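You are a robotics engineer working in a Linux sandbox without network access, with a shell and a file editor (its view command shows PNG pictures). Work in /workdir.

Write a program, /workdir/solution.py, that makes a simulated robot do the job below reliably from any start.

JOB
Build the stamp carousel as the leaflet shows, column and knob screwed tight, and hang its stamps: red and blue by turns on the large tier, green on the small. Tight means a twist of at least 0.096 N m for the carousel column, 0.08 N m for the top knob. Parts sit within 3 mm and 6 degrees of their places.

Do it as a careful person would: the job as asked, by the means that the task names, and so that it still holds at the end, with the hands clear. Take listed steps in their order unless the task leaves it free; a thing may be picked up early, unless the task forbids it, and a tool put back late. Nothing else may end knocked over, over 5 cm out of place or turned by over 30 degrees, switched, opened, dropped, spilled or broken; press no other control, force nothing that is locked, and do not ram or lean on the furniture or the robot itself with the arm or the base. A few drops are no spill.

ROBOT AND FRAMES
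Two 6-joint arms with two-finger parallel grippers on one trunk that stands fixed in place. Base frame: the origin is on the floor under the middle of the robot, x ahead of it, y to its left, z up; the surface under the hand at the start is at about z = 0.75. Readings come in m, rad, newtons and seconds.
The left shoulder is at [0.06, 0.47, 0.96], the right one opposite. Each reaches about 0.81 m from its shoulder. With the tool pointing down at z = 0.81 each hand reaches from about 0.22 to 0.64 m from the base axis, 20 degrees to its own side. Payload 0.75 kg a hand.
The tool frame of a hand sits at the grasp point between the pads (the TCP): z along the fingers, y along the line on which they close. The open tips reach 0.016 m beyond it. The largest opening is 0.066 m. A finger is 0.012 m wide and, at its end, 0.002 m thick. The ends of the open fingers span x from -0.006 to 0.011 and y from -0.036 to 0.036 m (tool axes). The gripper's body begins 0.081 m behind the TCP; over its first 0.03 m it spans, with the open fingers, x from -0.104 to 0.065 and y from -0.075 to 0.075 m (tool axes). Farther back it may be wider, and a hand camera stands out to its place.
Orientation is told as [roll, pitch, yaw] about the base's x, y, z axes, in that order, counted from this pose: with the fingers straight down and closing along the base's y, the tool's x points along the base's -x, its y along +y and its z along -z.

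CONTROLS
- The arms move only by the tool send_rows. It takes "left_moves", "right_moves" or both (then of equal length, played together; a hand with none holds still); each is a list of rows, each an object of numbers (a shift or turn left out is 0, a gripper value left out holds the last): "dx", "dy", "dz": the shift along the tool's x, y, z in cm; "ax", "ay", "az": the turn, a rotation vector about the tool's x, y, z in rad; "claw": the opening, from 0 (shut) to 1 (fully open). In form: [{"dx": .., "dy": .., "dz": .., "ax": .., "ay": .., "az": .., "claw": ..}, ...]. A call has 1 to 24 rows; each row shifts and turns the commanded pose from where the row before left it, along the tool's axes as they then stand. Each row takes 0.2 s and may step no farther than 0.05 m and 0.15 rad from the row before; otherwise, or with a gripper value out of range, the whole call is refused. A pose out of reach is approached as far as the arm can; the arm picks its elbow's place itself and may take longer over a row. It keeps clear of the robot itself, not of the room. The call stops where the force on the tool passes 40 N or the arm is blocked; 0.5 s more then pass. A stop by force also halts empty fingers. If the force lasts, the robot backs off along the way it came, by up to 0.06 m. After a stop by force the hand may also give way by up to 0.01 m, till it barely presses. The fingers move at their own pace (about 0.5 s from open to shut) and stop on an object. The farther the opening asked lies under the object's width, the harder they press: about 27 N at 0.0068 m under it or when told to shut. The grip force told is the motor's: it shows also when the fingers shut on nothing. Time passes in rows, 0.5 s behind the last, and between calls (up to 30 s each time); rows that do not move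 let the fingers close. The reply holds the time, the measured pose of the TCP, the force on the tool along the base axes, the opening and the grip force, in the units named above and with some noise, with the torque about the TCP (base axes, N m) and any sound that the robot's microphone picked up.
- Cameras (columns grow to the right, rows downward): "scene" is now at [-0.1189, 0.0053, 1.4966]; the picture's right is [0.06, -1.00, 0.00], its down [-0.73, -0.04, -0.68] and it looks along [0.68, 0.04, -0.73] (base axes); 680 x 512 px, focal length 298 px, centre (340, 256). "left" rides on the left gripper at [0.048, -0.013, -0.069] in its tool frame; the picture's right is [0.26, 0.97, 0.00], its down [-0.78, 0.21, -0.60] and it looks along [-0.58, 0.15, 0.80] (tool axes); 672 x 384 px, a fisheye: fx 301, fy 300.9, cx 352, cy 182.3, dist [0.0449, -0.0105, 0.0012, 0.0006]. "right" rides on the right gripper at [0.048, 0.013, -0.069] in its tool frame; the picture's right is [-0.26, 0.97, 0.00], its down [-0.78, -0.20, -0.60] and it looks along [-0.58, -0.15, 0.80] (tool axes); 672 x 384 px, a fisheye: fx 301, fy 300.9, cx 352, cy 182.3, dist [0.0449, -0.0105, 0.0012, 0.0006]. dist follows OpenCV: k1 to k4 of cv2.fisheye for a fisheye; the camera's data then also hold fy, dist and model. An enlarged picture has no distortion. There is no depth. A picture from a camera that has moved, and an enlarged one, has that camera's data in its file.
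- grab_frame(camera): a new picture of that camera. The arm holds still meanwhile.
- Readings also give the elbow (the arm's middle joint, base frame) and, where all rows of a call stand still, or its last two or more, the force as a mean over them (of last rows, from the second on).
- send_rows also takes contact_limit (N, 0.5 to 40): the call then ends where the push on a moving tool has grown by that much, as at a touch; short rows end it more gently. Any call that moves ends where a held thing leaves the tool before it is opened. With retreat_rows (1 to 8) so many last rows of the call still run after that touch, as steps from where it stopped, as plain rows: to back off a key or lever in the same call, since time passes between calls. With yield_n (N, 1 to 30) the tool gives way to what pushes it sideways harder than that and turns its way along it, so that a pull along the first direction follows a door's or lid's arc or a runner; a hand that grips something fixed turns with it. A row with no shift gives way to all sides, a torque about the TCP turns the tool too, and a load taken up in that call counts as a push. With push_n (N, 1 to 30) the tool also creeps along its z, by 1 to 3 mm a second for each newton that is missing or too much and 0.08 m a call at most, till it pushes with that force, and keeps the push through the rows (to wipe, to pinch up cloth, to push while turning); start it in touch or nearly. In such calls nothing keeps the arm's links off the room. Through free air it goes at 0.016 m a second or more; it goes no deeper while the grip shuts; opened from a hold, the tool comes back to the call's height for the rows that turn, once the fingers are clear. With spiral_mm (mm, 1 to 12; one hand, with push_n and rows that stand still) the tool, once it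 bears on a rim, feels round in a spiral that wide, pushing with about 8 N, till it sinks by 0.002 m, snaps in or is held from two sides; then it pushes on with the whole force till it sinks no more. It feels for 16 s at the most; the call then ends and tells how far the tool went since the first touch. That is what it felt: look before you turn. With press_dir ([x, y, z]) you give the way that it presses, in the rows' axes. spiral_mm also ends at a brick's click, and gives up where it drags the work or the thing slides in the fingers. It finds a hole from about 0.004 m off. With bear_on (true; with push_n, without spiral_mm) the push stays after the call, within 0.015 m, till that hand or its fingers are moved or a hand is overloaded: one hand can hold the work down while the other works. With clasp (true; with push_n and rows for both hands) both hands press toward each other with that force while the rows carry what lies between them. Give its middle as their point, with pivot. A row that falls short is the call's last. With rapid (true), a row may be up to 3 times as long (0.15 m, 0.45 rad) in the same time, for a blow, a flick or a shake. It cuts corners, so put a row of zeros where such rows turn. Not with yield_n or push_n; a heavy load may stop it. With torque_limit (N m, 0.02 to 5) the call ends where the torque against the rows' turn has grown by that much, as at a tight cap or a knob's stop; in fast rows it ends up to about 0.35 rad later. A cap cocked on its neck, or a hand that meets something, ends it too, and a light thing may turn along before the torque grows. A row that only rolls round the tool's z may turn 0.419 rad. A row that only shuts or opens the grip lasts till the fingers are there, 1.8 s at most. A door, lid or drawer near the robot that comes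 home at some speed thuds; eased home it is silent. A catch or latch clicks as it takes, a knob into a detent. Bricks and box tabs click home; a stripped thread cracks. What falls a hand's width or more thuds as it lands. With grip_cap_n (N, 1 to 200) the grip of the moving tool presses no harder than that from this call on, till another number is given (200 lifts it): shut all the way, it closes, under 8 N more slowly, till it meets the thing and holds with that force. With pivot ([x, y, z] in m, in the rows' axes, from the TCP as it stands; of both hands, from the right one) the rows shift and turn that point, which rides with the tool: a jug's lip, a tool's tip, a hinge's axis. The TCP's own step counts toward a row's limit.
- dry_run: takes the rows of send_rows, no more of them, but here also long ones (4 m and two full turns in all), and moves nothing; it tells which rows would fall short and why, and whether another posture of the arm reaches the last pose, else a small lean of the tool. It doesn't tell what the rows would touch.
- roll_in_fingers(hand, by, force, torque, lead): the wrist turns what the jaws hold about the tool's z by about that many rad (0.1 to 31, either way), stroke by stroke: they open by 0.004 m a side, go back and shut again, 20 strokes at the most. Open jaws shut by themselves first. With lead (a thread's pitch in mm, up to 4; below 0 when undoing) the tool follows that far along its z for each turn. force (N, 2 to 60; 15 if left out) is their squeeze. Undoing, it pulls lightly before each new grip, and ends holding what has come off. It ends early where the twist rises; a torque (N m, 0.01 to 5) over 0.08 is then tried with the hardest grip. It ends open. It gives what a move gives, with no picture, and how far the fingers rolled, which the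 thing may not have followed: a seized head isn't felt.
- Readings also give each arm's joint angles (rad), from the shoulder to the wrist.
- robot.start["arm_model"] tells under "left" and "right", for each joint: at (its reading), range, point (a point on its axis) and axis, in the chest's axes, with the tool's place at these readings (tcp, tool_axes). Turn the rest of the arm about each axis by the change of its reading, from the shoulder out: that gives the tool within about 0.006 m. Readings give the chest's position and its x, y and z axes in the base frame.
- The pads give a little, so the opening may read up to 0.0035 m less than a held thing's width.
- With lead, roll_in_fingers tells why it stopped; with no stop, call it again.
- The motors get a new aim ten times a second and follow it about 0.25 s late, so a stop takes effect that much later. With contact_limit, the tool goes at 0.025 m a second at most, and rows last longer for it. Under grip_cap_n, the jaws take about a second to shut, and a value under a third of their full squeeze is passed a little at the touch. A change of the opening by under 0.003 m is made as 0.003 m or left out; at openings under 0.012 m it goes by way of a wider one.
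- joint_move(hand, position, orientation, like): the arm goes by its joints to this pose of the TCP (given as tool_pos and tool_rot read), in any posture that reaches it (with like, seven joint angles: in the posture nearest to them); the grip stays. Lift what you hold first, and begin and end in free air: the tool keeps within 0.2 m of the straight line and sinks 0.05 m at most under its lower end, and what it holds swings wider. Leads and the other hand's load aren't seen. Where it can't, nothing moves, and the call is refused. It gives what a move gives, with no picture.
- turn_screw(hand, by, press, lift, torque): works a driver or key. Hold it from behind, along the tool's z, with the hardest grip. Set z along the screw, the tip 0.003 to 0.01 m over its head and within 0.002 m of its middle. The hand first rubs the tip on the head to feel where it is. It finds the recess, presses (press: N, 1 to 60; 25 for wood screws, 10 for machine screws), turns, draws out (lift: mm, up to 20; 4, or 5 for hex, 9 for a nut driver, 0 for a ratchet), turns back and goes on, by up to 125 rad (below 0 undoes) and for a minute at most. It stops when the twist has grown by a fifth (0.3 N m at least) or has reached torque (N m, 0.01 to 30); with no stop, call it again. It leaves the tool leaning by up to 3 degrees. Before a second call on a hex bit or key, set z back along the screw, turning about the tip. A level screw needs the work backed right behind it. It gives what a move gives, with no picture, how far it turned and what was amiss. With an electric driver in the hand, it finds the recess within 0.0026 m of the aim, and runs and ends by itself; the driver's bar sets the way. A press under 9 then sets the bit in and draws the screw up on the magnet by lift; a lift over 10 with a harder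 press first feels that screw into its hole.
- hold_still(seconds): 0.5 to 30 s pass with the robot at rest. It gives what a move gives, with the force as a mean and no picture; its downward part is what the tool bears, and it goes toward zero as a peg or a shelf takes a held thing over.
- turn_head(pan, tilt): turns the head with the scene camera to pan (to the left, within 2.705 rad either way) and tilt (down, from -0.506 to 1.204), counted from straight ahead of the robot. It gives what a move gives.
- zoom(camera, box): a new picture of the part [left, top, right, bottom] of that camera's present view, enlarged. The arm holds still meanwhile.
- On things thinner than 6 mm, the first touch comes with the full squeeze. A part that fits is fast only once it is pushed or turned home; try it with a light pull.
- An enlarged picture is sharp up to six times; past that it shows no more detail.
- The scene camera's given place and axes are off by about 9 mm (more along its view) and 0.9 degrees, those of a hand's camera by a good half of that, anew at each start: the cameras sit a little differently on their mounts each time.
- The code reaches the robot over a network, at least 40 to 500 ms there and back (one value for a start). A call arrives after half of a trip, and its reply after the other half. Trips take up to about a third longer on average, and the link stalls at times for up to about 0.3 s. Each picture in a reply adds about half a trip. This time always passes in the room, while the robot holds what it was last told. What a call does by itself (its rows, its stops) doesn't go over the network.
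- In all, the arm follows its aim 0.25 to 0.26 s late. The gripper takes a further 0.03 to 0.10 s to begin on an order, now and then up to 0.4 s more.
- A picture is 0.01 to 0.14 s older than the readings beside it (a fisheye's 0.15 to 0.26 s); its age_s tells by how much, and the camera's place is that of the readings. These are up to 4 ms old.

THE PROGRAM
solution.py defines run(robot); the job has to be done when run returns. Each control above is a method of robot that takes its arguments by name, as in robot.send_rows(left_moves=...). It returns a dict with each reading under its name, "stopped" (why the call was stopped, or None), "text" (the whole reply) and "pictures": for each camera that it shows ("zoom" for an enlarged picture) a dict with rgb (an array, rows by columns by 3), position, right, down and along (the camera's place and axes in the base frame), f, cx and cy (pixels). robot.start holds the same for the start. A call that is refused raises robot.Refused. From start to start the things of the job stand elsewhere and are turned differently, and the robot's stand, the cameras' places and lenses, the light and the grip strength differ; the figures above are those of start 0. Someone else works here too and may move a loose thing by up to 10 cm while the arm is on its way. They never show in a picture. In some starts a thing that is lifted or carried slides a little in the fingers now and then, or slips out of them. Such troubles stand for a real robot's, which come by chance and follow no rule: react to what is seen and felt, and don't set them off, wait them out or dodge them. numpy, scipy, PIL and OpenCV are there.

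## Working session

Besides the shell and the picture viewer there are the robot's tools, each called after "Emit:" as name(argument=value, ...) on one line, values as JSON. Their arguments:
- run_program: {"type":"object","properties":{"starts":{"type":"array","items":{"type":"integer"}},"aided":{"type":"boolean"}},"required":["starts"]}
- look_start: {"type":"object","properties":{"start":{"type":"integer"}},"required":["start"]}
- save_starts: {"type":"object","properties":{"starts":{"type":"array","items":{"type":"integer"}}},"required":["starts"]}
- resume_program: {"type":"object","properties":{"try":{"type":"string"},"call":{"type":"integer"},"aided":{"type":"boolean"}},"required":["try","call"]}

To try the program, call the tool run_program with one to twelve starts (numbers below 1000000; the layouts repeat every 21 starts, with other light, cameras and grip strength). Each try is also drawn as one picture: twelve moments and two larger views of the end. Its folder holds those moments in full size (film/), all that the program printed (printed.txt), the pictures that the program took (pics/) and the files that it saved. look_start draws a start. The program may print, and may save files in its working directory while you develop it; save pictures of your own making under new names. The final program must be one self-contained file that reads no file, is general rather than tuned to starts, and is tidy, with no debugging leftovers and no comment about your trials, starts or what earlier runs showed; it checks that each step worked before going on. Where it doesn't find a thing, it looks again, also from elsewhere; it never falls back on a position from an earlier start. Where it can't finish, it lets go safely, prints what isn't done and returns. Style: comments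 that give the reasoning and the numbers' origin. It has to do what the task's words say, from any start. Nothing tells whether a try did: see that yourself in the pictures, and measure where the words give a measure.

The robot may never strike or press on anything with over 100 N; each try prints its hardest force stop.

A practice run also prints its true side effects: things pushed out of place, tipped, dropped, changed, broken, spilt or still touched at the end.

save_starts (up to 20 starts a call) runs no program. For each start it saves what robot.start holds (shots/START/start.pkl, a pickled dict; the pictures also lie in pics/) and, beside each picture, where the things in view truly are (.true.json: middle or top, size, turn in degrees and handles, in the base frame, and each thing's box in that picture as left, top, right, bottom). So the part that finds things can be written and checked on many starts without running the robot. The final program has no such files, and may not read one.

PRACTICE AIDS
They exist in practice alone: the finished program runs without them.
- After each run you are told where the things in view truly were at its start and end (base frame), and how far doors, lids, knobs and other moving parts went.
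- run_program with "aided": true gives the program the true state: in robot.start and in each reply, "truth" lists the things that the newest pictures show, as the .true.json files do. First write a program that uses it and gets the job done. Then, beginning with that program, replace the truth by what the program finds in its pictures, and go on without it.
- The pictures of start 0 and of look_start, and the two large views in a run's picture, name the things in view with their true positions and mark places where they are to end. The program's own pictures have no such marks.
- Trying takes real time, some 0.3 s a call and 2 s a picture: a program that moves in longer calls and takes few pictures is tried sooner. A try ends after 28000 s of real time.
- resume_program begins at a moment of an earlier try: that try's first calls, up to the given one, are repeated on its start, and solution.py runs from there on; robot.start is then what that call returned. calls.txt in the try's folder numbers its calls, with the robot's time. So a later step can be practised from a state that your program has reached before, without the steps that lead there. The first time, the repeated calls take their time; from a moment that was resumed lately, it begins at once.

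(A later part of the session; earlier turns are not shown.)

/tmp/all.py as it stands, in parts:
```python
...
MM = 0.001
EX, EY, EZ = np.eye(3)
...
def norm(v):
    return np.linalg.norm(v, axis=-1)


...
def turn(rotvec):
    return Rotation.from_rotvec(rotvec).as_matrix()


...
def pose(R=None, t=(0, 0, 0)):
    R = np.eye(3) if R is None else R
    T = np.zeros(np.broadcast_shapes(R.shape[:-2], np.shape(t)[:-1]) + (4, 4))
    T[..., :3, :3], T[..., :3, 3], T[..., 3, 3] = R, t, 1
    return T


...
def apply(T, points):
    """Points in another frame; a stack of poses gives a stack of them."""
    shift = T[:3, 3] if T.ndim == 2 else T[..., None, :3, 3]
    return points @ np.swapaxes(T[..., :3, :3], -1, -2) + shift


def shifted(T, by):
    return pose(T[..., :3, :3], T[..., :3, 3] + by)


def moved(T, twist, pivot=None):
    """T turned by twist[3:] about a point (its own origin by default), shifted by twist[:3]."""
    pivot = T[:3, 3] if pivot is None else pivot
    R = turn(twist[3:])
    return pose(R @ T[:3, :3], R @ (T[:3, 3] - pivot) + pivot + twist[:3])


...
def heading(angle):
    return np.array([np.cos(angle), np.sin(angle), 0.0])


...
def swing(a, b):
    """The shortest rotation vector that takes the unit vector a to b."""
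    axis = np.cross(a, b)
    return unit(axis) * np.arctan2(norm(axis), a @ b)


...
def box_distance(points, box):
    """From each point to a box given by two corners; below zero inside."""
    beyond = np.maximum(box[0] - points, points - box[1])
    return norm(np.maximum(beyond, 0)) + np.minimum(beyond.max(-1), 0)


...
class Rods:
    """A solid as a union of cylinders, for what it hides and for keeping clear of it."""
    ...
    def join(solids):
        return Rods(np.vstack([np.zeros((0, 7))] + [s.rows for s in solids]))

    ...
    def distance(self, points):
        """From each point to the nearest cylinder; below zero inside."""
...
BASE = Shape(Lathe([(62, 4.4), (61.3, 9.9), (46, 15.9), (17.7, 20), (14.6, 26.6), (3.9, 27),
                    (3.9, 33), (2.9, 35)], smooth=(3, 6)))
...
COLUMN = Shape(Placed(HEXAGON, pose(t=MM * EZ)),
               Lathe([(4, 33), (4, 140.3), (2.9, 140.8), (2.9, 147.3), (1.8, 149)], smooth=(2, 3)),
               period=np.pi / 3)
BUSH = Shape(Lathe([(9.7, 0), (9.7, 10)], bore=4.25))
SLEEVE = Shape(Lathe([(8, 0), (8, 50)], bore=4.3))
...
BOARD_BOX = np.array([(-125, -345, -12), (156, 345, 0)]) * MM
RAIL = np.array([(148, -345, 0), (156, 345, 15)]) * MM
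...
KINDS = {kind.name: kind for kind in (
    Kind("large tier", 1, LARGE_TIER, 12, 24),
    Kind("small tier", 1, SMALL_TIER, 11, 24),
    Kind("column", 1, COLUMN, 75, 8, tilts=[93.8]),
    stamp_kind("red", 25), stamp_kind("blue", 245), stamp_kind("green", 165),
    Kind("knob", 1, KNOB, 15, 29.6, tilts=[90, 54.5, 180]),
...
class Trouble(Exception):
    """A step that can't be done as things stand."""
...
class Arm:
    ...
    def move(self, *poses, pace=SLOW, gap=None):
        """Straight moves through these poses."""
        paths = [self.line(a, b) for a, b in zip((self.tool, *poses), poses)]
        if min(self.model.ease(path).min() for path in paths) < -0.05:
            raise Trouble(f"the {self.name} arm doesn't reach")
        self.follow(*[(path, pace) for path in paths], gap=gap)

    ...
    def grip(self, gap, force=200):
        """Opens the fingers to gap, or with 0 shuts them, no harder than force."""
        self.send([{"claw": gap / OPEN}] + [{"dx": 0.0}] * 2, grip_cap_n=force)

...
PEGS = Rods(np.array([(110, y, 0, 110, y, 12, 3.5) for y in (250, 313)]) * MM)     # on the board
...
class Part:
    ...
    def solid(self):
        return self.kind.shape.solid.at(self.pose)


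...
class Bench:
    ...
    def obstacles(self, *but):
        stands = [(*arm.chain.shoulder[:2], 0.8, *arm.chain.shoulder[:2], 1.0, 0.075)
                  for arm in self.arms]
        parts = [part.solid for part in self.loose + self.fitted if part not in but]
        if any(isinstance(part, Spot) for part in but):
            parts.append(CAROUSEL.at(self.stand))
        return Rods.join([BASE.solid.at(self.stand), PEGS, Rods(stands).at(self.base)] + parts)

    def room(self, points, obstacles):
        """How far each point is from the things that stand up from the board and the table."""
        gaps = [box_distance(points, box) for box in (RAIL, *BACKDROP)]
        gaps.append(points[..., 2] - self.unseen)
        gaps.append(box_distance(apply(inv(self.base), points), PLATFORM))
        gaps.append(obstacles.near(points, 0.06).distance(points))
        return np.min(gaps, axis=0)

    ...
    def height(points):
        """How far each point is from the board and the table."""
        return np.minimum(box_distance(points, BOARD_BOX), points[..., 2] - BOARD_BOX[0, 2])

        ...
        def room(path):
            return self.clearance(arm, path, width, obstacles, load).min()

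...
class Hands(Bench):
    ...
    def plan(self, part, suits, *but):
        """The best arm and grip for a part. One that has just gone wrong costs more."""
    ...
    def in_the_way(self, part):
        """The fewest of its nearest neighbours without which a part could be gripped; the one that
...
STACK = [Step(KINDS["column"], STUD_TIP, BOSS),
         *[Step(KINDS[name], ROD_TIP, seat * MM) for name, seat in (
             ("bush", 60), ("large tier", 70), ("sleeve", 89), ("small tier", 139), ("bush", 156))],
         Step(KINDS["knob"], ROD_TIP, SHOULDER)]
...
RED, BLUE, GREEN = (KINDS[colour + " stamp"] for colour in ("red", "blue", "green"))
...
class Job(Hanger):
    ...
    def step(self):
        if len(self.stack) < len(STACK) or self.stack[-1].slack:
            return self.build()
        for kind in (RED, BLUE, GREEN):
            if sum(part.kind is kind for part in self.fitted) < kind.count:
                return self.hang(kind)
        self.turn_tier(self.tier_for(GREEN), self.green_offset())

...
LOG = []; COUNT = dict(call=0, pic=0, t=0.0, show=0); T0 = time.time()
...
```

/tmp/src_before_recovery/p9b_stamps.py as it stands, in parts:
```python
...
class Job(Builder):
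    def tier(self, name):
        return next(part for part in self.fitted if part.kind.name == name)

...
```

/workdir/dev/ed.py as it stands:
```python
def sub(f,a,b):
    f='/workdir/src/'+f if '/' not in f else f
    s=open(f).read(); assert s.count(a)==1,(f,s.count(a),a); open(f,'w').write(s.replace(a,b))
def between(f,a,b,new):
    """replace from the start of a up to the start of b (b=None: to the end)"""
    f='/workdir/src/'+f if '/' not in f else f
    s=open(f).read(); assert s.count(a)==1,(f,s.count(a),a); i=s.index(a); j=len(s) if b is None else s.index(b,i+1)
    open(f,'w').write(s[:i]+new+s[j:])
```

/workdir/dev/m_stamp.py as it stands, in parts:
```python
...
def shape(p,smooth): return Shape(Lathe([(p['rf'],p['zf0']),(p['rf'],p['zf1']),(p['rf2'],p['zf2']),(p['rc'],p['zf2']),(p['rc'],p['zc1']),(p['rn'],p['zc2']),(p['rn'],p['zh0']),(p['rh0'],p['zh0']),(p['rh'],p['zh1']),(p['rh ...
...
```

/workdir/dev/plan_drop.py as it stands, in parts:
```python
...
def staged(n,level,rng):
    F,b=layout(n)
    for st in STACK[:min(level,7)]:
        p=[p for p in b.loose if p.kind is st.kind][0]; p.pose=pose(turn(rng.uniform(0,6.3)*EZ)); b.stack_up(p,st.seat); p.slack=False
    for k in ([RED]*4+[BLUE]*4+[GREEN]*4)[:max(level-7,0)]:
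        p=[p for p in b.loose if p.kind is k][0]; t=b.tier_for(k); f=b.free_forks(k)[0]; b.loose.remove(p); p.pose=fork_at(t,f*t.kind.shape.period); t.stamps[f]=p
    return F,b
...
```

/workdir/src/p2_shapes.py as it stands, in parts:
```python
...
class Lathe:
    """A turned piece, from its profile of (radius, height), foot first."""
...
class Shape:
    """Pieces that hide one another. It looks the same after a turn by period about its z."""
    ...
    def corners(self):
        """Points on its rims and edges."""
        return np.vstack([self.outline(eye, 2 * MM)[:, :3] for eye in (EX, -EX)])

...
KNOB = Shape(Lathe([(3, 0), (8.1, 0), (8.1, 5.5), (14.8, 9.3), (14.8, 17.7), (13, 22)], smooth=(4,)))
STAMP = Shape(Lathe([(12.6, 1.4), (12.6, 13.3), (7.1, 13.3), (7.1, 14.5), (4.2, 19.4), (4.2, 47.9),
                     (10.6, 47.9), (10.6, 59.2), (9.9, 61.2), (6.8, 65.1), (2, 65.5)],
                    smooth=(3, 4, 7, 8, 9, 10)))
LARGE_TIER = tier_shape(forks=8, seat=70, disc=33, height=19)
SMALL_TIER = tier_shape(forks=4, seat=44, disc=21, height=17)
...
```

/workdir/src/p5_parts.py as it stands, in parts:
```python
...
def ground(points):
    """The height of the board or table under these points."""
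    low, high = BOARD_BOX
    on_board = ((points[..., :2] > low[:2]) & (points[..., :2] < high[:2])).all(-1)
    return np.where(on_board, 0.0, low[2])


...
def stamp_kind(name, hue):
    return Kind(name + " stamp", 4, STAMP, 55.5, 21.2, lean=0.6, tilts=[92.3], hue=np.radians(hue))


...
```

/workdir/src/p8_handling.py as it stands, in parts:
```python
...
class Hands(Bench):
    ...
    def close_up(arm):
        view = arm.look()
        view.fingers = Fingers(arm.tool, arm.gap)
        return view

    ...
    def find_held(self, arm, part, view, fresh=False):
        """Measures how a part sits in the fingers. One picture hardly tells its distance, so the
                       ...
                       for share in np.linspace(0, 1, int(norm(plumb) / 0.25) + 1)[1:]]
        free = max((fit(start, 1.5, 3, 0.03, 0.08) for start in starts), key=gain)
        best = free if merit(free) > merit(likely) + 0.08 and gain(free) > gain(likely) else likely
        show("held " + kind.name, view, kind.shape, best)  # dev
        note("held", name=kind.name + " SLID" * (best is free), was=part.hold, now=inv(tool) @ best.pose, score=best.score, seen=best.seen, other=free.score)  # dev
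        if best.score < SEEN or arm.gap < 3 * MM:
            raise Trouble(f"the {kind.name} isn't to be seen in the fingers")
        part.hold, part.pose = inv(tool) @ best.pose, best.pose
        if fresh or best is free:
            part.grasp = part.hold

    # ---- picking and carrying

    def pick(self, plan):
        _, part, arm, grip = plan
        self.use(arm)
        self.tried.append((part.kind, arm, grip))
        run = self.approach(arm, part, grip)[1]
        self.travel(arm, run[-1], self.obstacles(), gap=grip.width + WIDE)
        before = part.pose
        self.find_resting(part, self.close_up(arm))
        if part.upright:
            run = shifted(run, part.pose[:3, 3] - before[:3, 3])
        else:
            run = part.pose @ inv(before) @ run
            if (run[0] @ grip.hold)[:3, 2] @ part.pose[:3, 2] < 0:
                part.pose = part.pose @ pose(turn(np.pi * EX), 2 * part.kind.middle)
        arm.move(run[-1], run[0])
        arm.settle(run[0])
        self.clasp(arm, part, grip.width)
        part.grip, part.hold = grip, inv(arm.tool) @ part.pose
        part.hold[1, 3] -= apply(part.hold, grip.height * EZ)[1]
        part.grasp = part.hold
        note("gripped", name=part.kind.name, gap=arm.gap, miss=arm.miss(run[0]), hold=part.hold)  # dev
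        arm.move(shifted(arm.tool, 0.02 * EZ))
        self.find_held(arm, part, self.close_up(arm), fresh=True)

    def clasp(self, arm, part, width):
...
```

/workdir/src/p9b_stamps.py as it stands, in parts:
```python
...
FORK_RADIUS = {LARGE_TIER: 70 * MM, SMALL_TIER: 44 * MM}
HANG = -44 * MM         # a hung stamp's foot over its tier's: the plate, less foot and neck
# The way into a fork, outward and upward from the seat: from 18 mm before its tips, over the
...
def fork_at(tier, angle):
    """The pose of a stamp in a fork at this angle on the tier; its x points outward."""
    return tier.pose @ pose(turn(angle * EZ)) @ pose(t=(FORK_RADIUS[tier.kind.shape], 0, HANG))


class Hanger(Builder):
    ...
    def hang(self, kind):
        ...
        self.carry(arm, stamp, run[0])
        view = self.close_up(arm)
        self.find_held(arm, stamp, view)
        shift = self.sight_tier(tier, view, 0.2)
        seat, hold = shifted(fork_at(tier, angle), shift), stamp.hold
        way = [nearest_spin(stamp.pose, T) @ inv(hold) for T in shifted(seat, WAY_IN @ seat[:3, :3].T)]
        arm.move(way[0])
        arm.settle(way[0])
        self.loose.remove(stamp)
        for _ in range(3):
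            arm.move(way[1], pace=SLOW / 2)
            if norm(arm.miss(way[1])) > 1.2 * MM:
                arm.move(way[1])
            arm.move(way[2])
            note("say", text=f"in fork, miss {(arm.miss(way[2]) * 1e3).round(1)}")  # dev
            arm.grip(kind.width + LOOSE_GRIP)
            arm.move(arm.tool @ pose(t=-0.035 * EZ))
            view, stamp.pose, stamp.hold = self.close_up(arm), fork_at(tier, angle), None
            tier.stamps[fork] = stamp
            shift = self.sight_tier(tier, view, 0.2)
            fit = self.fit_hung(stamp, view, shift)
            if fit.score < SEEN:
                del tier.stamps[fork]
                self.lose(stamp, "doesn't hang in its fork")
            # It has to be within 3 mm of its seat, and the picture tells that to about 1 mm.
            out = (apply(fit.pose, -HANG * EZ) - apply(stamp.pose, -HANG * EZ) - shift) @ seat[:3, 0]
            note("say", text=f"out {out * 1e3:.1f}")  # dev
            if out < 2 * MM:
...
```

View /tmp/a.png

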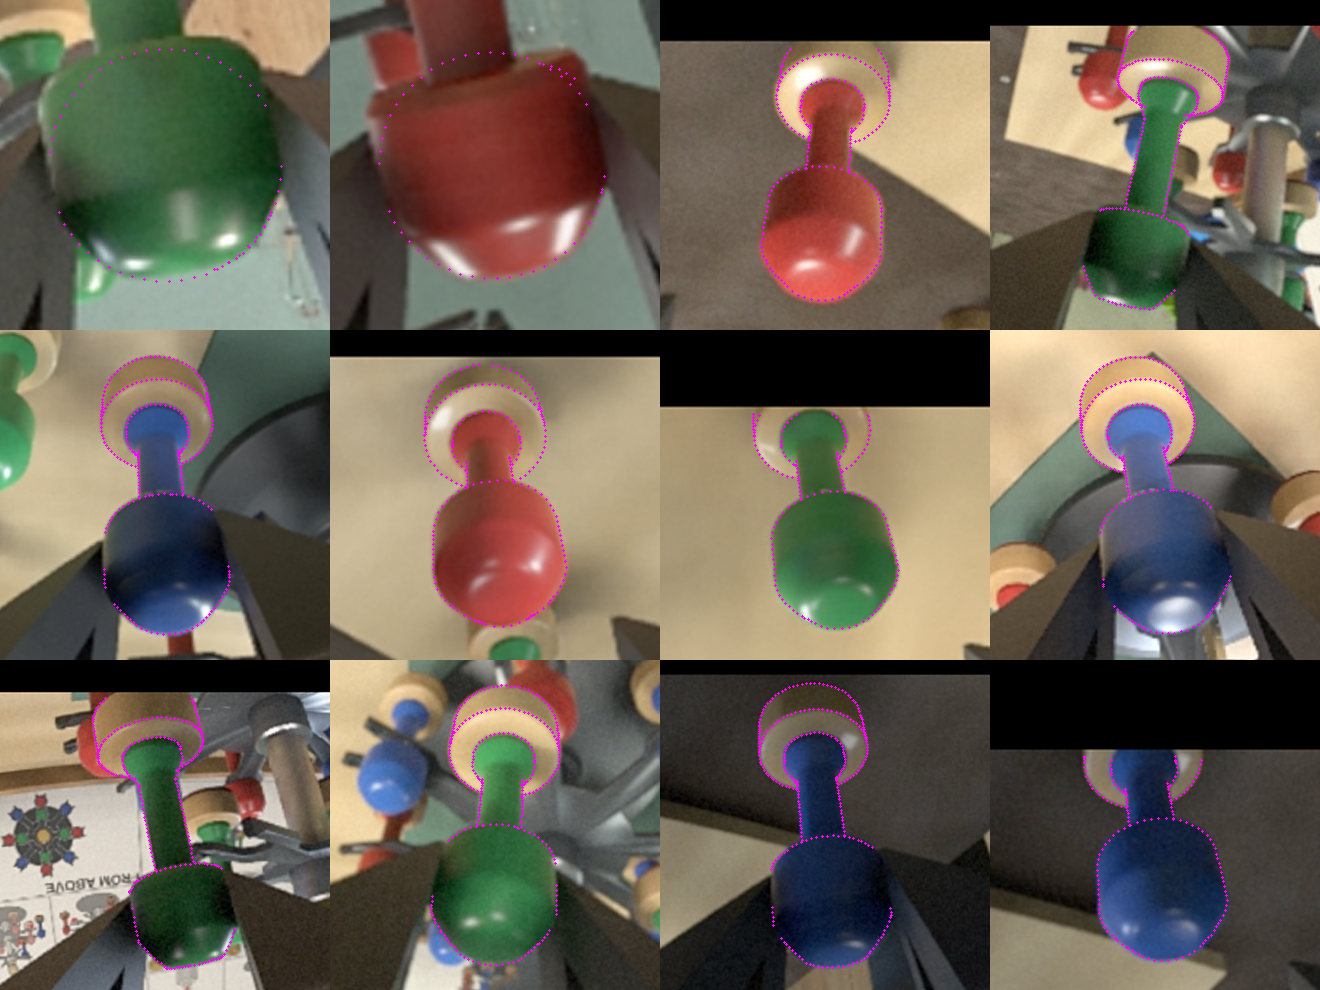

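```bash
cd /workdir && cat > /tmp/e2.py <<'E'
exec(open('/workdir/dev/ed.py').read())
between('p2_shapes.py','STAMP = Shape(','LARGE_TIER =','''STAMP = Shape(Lathe([(12.9, 1.5), (12.9, 12.4), (11.7, 13.5), (7.1, 13.5), (7.1, 16), (4.4, 21.5),
                     (4.4, 46.5), (10, 46.5), (10.9, 47.5), (10.9, 58.5), (6.3, 65.2), (2, 65.5)],
                    smooth=(2, 4, 5, 7, 8, 9, 10, 11)))
''')
sub('p5_parts.py','tilts=[92.3]','tilts=[92.5]')
sub('p9b_stamps.py',"HANG = -44 * MM         # a hung stamp's foot over its tier's: the plate, less foot and neck","HANG = -43.5 * MM       # a hung stamp's foot over its tier's: the plate, less foot and neck")
sub('p8_handling.py','''        if fresh or best is free:
            part.grasp = part.hold
''','''        if fresh or best is free:
            part.grasp = part.hold
        if norm(swing(axis, best.pose[:3, 2])) > 0.3:
            raise Trouble(f"the {kind.name} has swung in the fingers")
''')
sub('p8_handling.py','''        arm.move(shifted(arm.tool, 0.02 * EZ))
        self.find_held(arm, part, self.close_up(arm), fresh=True)
''','''        # Column and sleeve stand on pegs. If one slides in the fingers, it may still be on its peg.
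        floor = ground(part.middle)
        for fresh in (True, False, False):
            arm.move(shifted(arm.tool, 0.02 * EZ))
            self.find_held(arm, part, self.close_up(arm), fresh)
            if part.solid.corners()[..., 2].min() > floor + PEGS.length.max() + MM:
                break
''')
sub('p9b_stamps.py','''        self.loose.remove(stamp)
        for _ in range(3):
''','''        for _ in range(3):
''')
sub('p9b_stamps.py','''            arm.move(arm.tool @ pose(t=-0.035 * EZ))
            view, stamp.pose, stamp.hold = self.close_up(arm), fork_at(tier, angle), None
            tier.stamps[fork] = stamp
''','''            self.loose = [part for part in self.loose if part is not stamp]
            tier.stamps[fork], stamp.pose, stamp.hold = stamp, fork_at(tier, angle), None
            arm.move(arm.tool @ pose(t=-0.035 * EZ))
            view = self.close_up(arm)
''')
E
python3 /tmp/e2.py; cat dev/plan_drop.py; cat dev/fake.py; python3 dev/b_held.py 019_start12 019_start4 019_start6 019_start0
```

```text
"""stand-in: one step with its part dropped at random. plan_drop.py seed0 seed1 [kind]"""
__name__='x'; exec(open('/workdir/dev/plan_all.py').read())
def staged(n,level,rng):
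    F,b=layout(n)
    for st in STACK[:min(level,7)]:
        p=[p for p in b.loose if p.kind is st.kind][0]; p.pose=pose(turn(rng.uniform(0,6.3)*EZ)); b.stack_up(p,st.seat); p.slack=False
    for k in ([RED]*4+[BLUE]*4+[GREEN]*4)[:max(level-7,0)]:
        p=[p for p in b.loose if p.kind is k][0]; t=b.tier_for(k); f=b.free_forks(k)[0]; b.loose.remove(p); p.pose=fork_at(t,f*t.kind.shape.period); t.stamps[f]=p
    return F,b
def case(seed,want=None):
    rng=np.random.default_rng(seed); n=rng.choice([0,2,3,5,7,9,12,14,16,19])
    levels={'column':[0],'bush':[1,5],'sleeve':[3],'knob':[6],'stamp':[7,10,14,18],'tier':[2,4]}
    level=rng.choice(levels[want or rng.choice(['column','bush','sleeve','knob','knob','stamp','stamp','stamp','tier'])])
    F,b=staged(n,level,rng); kind=STACK[level].kind if level<7 else ([RED]*4+[BLUE]*4+[GREEN]*4)[level-7]
    own=[p for p in b.loose if p.kind is kind]; p=own[0]
    if kind.hue or kind.shape is BUSH:   # the others of its kind count as used up elsewhere
        for q in own[1:]: q.kind=KINDS['knob'] if kind.shape is BUSH else [k for k in (RED,BLUE,GREEN) if k is not kind][0]
    for _ in range(3000):
        ri=rng.integers(len(kind.rests)); ri=1 if kind.hue or kind.shape in(COLUMN,SLEEVE) else ri
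        c=(p.middle*rng.uniform(.4,1)+rng.normal(0,.035,3))*[1,1,0]; c[2]=ground(c)
        T=pose(turn(rng.uniform(0,6.3)*EZ),c)@kind.rests[ri]; P=apply(T,kind.shape.corners)
        if b.room(P,b.obstacles(p)).min()>.001 and np.ptp(ground(P))==0 and P[:,0].min()>-.18: break
    else: return None
    p.pose=T; return F,b,f'{seed} lay{n} lv{level} {kind.name} r{ri} {(p.middle*1e3).round()}'
for seed in range(*map(int,sys.argv[1:3])):
    c=case(seed,*sys.argv[3:])
    if not c: continue
    F,b,text=c; LOG.clear(); t0=time.time()
    try: b.step(); res='ok'
    except Trouble as e: res=f'TROUBLE {e} '+str([x.split(', in ')[1] for x in traceback.format_exc().split('\n') if ', in ' in x][2:])
    s=''
    for l in LOG:
        if l['tag']=='plan': s+=' '+(f"{l['arm'][0]}{np.degrees(np.arctan2(-l['hold'][0,2],-l['hold'][2,2])):.0f}({l['cost']:.1f})" if l['arm'] else 'NONE')
        if l['tag']=='say' and l['text'].startswith('reloc'): w=l['text'].split(); s+=f" [{w[1]} {l['text'].split('tilt ')[1].split(' cost')[0].replace('with ','').replace('lean ','').replace('eft','').replace('ight','')}]"
    print(text,s,res,f'cpu {time.time()-t0:.0f}',flush=True)
"""kinematic stand-in: rows are followed exactly, pictures are blank. exec after lib.py"""
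class Fake:
    Refused=RuntimeError
    def __init__(s,start,replies=None):
        s.start=start; s.t=0; s.calls=0; s.T={}; s.gap={}; s.width=lambda name:0; s.floor=lambda name,T:T
        for k,n in enumerate(('left','right')):
            r=replies[k] if replies else start
            s.T[n]=pose(Rotation.from_euler('xyz',r[n+'_tool_rot']).as_matrix()@TOOL_DOWN,r[n+'_tool_pos']); s.gap[n]=r[n+'_finger_gap']
    def reply(s,**more):
        s.calls+=1; r=dict(t=s.t,stopped=None,text='',pictures={})
        for n,T in s.T.items():
            r.update({n+'_tool_pos':T[:3,3].copy(),n+'_tool_rot':Rotation.from_matrix(T[:3,:3]@TOOL_DOWN).as_euler('xyz'),n+'_finger_gap':s.gap[n],n+'_joint angles':[0]*7,n+'_force':[0,0,0],n+'_ft_torque':[0,0,0],n+'_grip_force':0})
        r.update(more); return r
    def send_rows(s,left_moves=None,right_moves=None,**kw):
        for n,rows in (('left',left_moves),('right',right_moves)):
            assert rows is None or 1<=len(rows)<=24
            for r in rows or []:
                d=np.array([r.get(k,0) for k in('dx','dy','dz')])/100; a=np.array([r.get(k,0) for k in('ax','ay','az')])
                assert np.isfinite(d).all() and norm(d)<=.05 and (norm(a)<=.15 or (norm(a[:2])==0 and norm(a)<=.419)),r
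                s.T[n]=s.T[n]@pose(turn(a),d); s.t+=.2
                if 'claw' in r: assert 0<=r['claw']<=1; s.gap[n]=max(r['claw']*OPEN,s.width(n) if r['claw']==0 else 0)
        s.t+=.8; return s.reply()
    def joint_move(s,hand,position,orientation,like=None):
        s.T[hand]=pose(Rotation.from_euler('xyz',orientation).as_matrix()@TOOL_DOWN,position); s.t+=2; return s.reply()
    def hold_still(s,seconds): s.t+=seconds; return s.reply()
def blind():
    global peek,show
    Arm.look=lambda arm: View(arm.lens,arm.model.camera(arm.q))
    Hands.find_resting=Hands.find_held=Builder.sight_stack=lambda *a,**k:None
    peek=show=lambda *a,**k:None
019_start12 661 fresh blue stamp SLID 0.68 -> blue stamp 0.75 rot 70 d 0.2 | vs was rot 2 
019_start12 664 later blue stamp 0.64 -> blue stamp SLID 0.81 rot 73 d 0.5 | vs was rot 72 the blue stamp has swung in the fingers
019_start12 7 checked
019_start4 575 fresh red stamp SLID 0.72 -> red stamp 0.74 rot 71 d 1.0 | vs was rot 3 
019_start4 578 later red stamp 0.66 -> red stamp SLID 0.79 rot 75 d 2.7 | vs was rot 75 the red stamp has swung in the fingers
019_start4 581 later red stamp 0.70 -> red stamp SLID 0.67 rot 0 d 1.3 | vs was rot 0 
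019_start4 599 fresh red stamp SLID 0.66 -> red stamp 0.77 rot 103 d 4.0 | vs was rot 4 
019_start4 602 later red stamp 0.67 -> red stamp 0.67 rot 0 d 1.7 | vs was rot 4 
019_start4 605 later red stamp SLID 0.72 -> red stamp 0.60 rot 9 d 1.1 | vs was rot 0 
019_start4 623 fresh red stamp 0.65 -> red stamp 0.79 rot 1 d 1.7 | vs was rot 1 
019_start4 626 later red stamp 0.62 -> red stamp 0.84 rot 1 d 1.0 | vs was rot 3 
019_start4 707 fresh blue stamp SLID 0.72 -> blue stamp SLID 0.73 rot 0 d 2.1 | vs was rot 0 
019_start4 726 fresh blue stamp SLID 0.69 -> blue stamp SLID 0.83 rot 104 d 4.4 | vs was rot 3 
019_start4 729 later blue stamp 0.65 -> blue stamp 0.66 rot 1 d 1.7 | vs was rot 2 
019_start4 732 later blue stamp 0.69 -> blue stamp 0.69 rot 2 d 2.2 | vs was rot 3 
019_start4 763 fresh blue stamp 0.66 -> blue stamp SLID 0.81 rot 1 d 3.9 | vs was rot 5 
019_start4 766 later blue stamp 0.53 -> blue stamp SLID 0.71 rot 3 d 3.3 | vs was rot 2 
019_start4 812 later green stamp 0.66 -> green stamp 0.84 rot 0 d 0.9 | vs was rot 0 
019_start4 857 fresh green stamp 0.70 -> green stamp 0.79 rot 1 d 1.1 | vs was rot 2 
019_start4 859 later green stamp 0.68 -> green stamp 0.84 rot 0 d 0.9 | vs was rot 0 
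019_start4 27 checked
019_start6 576 fresh red stamp 0.68 -> red stamp 0.79 rot 1 d 0.8 | vs was rot 1 
019_start6 785 fresh green stamp SLID 0.68 -> green stamp 0.78 rot 80 d 1.9 | vs was rot 2 
019_start6 788 later green stamp 0.62 -> green stamp SLID 0.82 rot 82 d 0.6 | vs was rot 82 the green stamp has swung in the fingers
019_start6 808 fresh green stamp 0.64 -> green stamp 0.80 rot 2 d 1.5 | vs was rot 4 
019_start6 811 later green stamp 0.64 -> green stamp 0.81 rot 1 d 0.4 | vs was rot 1 
019_start6 16 checked
019_start0 580 later red stamp SLID 0.80 -> red stamp SLID 0.89 rot 1 d 1.9 | vs was rot 4 
019_start0 825 fresh green stamp 0.55 -> green stamp 0.76 rot 4 d 2.2 | vs was rot 3 
019_start0 828 later green stamp 0.66 -> green stamp SLID 0.84 rot 1 d 1.0 | vs was rot 1 
019_start0 8 checked
```

```bash
cd /workdir && cat > dev/plan_roll.py <<'E'
"""stand-in: a part has rolled up against something. plan_roll.py seed0 seed1 [go]"""
import sys; _a=sys.argv; sys.argv=['','0','0']; exec(open('/workdir/dev/plan_drop.py').read()); sys.argv=_a
def rolled(seed):
    rng=np.random.default_rng(seed); n=rng.choice([0,2,3,5,7,9,12,14,16,19])
    levels={'column':[0],'bush':[1,5],'sleeve':[3],'knob':[6],'stamp':[7,10,14,18]}
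    level=rng.choice(levels[rng.choice(['column','bush','sleeve','knob','stamp','stamp','stamp','stamp'])])
    F,b=staged(n,level,rng); kind=STACK[level].kind if level<7 else ([RED]*4+[BLUE]*4+[GREEN]*4)[level-7]
    own=[p for p in b.loose if p.kind is kind]; p=own[0]
    if kind.hue or kind.shape is BUSH:
        for q in own[1:]: q.kind=KINDS['knob'] if kind.shape is BUSH else [k for k in (RED,BLUE,GREEN) if k is not kind][0]
    obs=b.obstacles(p); C=kind.shape.corners[::3]
    def gap(T):
        P=apply(T,C); return min(b.room(P,obs).min(),b.height(P[P[:,2]>ground(apply(T,kind.middle))+.002]).min() if ground(apply(T,kind.middle))<0 else 1)
    for _ in range(3000):
        ri=1 if kind.hue or kind.shape in(COLUMN,SLEEVE) else rng.integers(len(kind.rests))
        c=(p.middle*rng.uniform(.4,1)+rng.normal(0,.035,3))*[1,1,0]; c[2]=ground(c); a=rng.uniform(0,6.3)
        T=pose(turn(a*EZ),c)@kind.rests[ri]
        if gap(T)<.001 or np.ptp(ground(apply(T,C))): continue
        d=heading(a+np.pi/2)*rng.choice([1,-1]); hit=False
        for k in range(150):
            T2=shifted(T,d*MM); m=apply(T2,kind.middle)
            if ground(m)!=c[2] or m[0]<-.18 or m[0]>.18: break
            if gap(T2)<.0003: hit=True; break
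            T=T2
        if not hit: continue
        if rng.random()<.6:     # swing round till it lies along what it met
            for k in range(120):
                for da in (.02,-.02):
                    T2=moved(T,np.r_[d*.3*MM,0,0,da],apply(T,kind.middle))
                    if gap(T2)>.0002 and ground(apply(T2,kind.middle))==c[2]: T=T2; break
                else: break
                if k>60: break
        if gap(T)<.002 and not np.ptp(ground(apply(T,C))): break
    p.pose=T; P=apply(T,C)
    by={'rail':box_distance(P,RAIL).min(),'base':BASE.solid.distance(P).min(),'edge':box_distance(P,BOARD_BOX).min() if c[2]<0 else 1,'part':Rods.join([q.solid for q in b.loose+b.fitted if q is not p]+[PEGS]).distance(P).min()}
    return F,b,p,f'{seed} lay{n} lv{level} {kind.name} r{ri} {(p.middle*1e3).round()} {min(by,key=by.get)}'
if _a[0].endswith('plan_roll.py'):
  for seed in range(*map(int,sys.argv[1:3])):
    F,b,p,text=rolled(seed); LOG.clear(); t0=time.time()
    if len(sys.argv)>3:
        try: b.step(); res='ok'
        except Trouble as e: res=f'TROUBLE {e} '+str([x.split(', in ')[1] for x in traceback.format_exc().split('\n') if ', in ' in x][2:])
        res=' '.join(f"[{l['text'][:60]}]" for l in LOG if l['tag']=='say' and l['text'].startswith('nudg'))+' '+res
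    else:
        pl=b.plan(p,lambda a,g:0); res=f'{pl.cost:.1f}'+(f' lean {pl.grip.lean:.1f} h {pl.grip.height*1e3:.0f}' if pl.grip else f' NONE way {len(b.in_the_way(p))}')
    print(text,res,f'cpu {time.time()-t0:.0f}',flush=True)
E
(python3 dev/plan_roll.py 0 60 > /tmp/r1.txt 2>&1 &); python3 dev/plan_roll.py 60 120 > /tmp/r2.txt 2>&1; sleep 15; cat /tmp/r1.txt /tmp/r2.txt > /tmp/r.txt; for k in rail base edge part; do echo $k $(grep -c " $k " /tmp/r.txt) none $(grep " $k " /tmp/r.txt | grep -c NONE) stuck $(grep " $k " /tmp/r.txt | grep -c "way 0"); done; grep "way 0" /tmp/r.txt; grep -i error /tmp/r.txt
```

```text
rail 24 none 15 stuck 11
base 29 none 24 stuck 23
edge 7 none 4 stuck 3
part 60 none 21 stuck 1
2 lay16 lv3 sleeve r1 [133. 354.  -4.] edge inf NONE way 0 cpu 2
9 lay7 lv18 green stamp r1 [ -3. -81.  12.] base inf NONE way 0 cpu 1
11 lay2 lv5 bush r0 [-52.  50.   5.] base inf NONE way 0 cpu 10
13 lay16 lv18 green stamp r1 [ 48. -83.  12.] base inf NONE way 0 cpu 1
16 lay9 lv18 green stamp r1 [115. -43.  12.] rail inf NONE way 0 cpu 0
19 lay9 lv6 knob r1 [134.   7.  15.] rail inf NONE way 0 cpu 1
22 lay14 lv3 sleeve r1 [122. 231.   8.] part inf NONE way 0 cpu 2
26 lay16 lv6 knob r2 [131.  29.  13.] rail inf NONE way 0 cpu 2
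30 lay2 lv5 bush r1 [-35.  61.  10.] base inf NONE way 0 cpu 9
32 lay16 lv5 bush r1 [-136.  -36.   -2.] edge inf NONE way 0 cpu 10
38 lay3 lv6 knob r2 [132. -75.  13.] rail inf NONE way 0 cpu 1
40 lay9 lv7 red stamp r1 [-59. -41.  12.] base inf NONE way 0 cpu 3
41 lay12 lv18 green stamp r1 [123. -88.  12.] rail inf NONE way 0 cpu 0
42 lay0 lv14 blue stamp r1 [135. -92.  12.] rail inf NONE way 0 cpu 1
48 lay2 lv6 knob r1 [134.  10.  15.] rail inf NONE way 0 cpu 2
51 lay5 lv18 green stamp r1 [-17. -88.  12.] base inf NONE way 0 cpu 1
54 lay5 lv1 bush r1 [-39.  62.  10.] base inf NONE way 0 cpu 5
63 lay7 lv18 green stamp r1 [-37. -65.  12.] base inf NONE way 0 cpu 1
64 lay9 lv18 green stamp r1 [ -4. -88.  12.] base inf NONE way 0 cpu 1
65 lay2 lv0 column r1 [41. 53. 10.] base inf NONE way 0 cpu 1
67 lay14 lv6 knob r0 [133. -43.  11.] rail inf NONE way 0 cpu 5
70 lay12 lv6 knob r2 [ 41. -66.  13.] base inf NONE way 0 cpu 7
77 lay0 lv14 blue stamp r1 [118. -86.  12.] rail inf NONE way 0 cpu 2
78 lay14 lv6 knob r0 [133. -72.  11.] rail inf NONE way 0 cpu 4
79 lay2 lv18 green stamp r1 [ 48. -65.  12.] base inf NONE way 0 cpu 1
88 lay9 lv5 bush r1 [-61.  40.  10.] base inf NONE way 0 cpu 6
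90 lay12 lv3 sleeve r1 [100. 353.  -4.] edge inf NONE way 0 cpu 3
92 lay7 lv18 green stamp r1 [-14. -81.  12.] base inf NONE way 0 cpu 1
94 lay0 lv5 bush r1 [40. 59. 10.] base inf NONE way 0 cpu 4
96 lay16 lv18 green stamp r1 [ 41. -62.  12.] base inf NONE way 0 cpu 1
100 lay14 lv7 red stamp r1 [  3. -71.  12.] base inf NONE way 0 cpu 4
101 lay5 lv14 blue stamp r1 [-64. -65.  12.] base inf NONE way 0 cpu 3
102 lay7 lv5 bush r1 [138. 162.  10.] rail inf NONE way 0 cpu 2
107 lay2 lv18 green stamp r1 [ 46. -57.  12.] base inf NONE way 0 cpu 1
108 lay0 lv18 green stamp r1 [ 33. -63.  12.] base inf NONE way 0 cpu 1
111 lay7 lv5 bush r0 [ 71. -12.   5.] base inf NONE way 0 cpu 10
114 lay2 lv18 green stamp r1 [  3. -71.  12.] base inf NONE way 0 cpu 1
116 lay3 lv5 bush r0 [-59.  42.   5.] base inf NONE way 0 cpu 9
```

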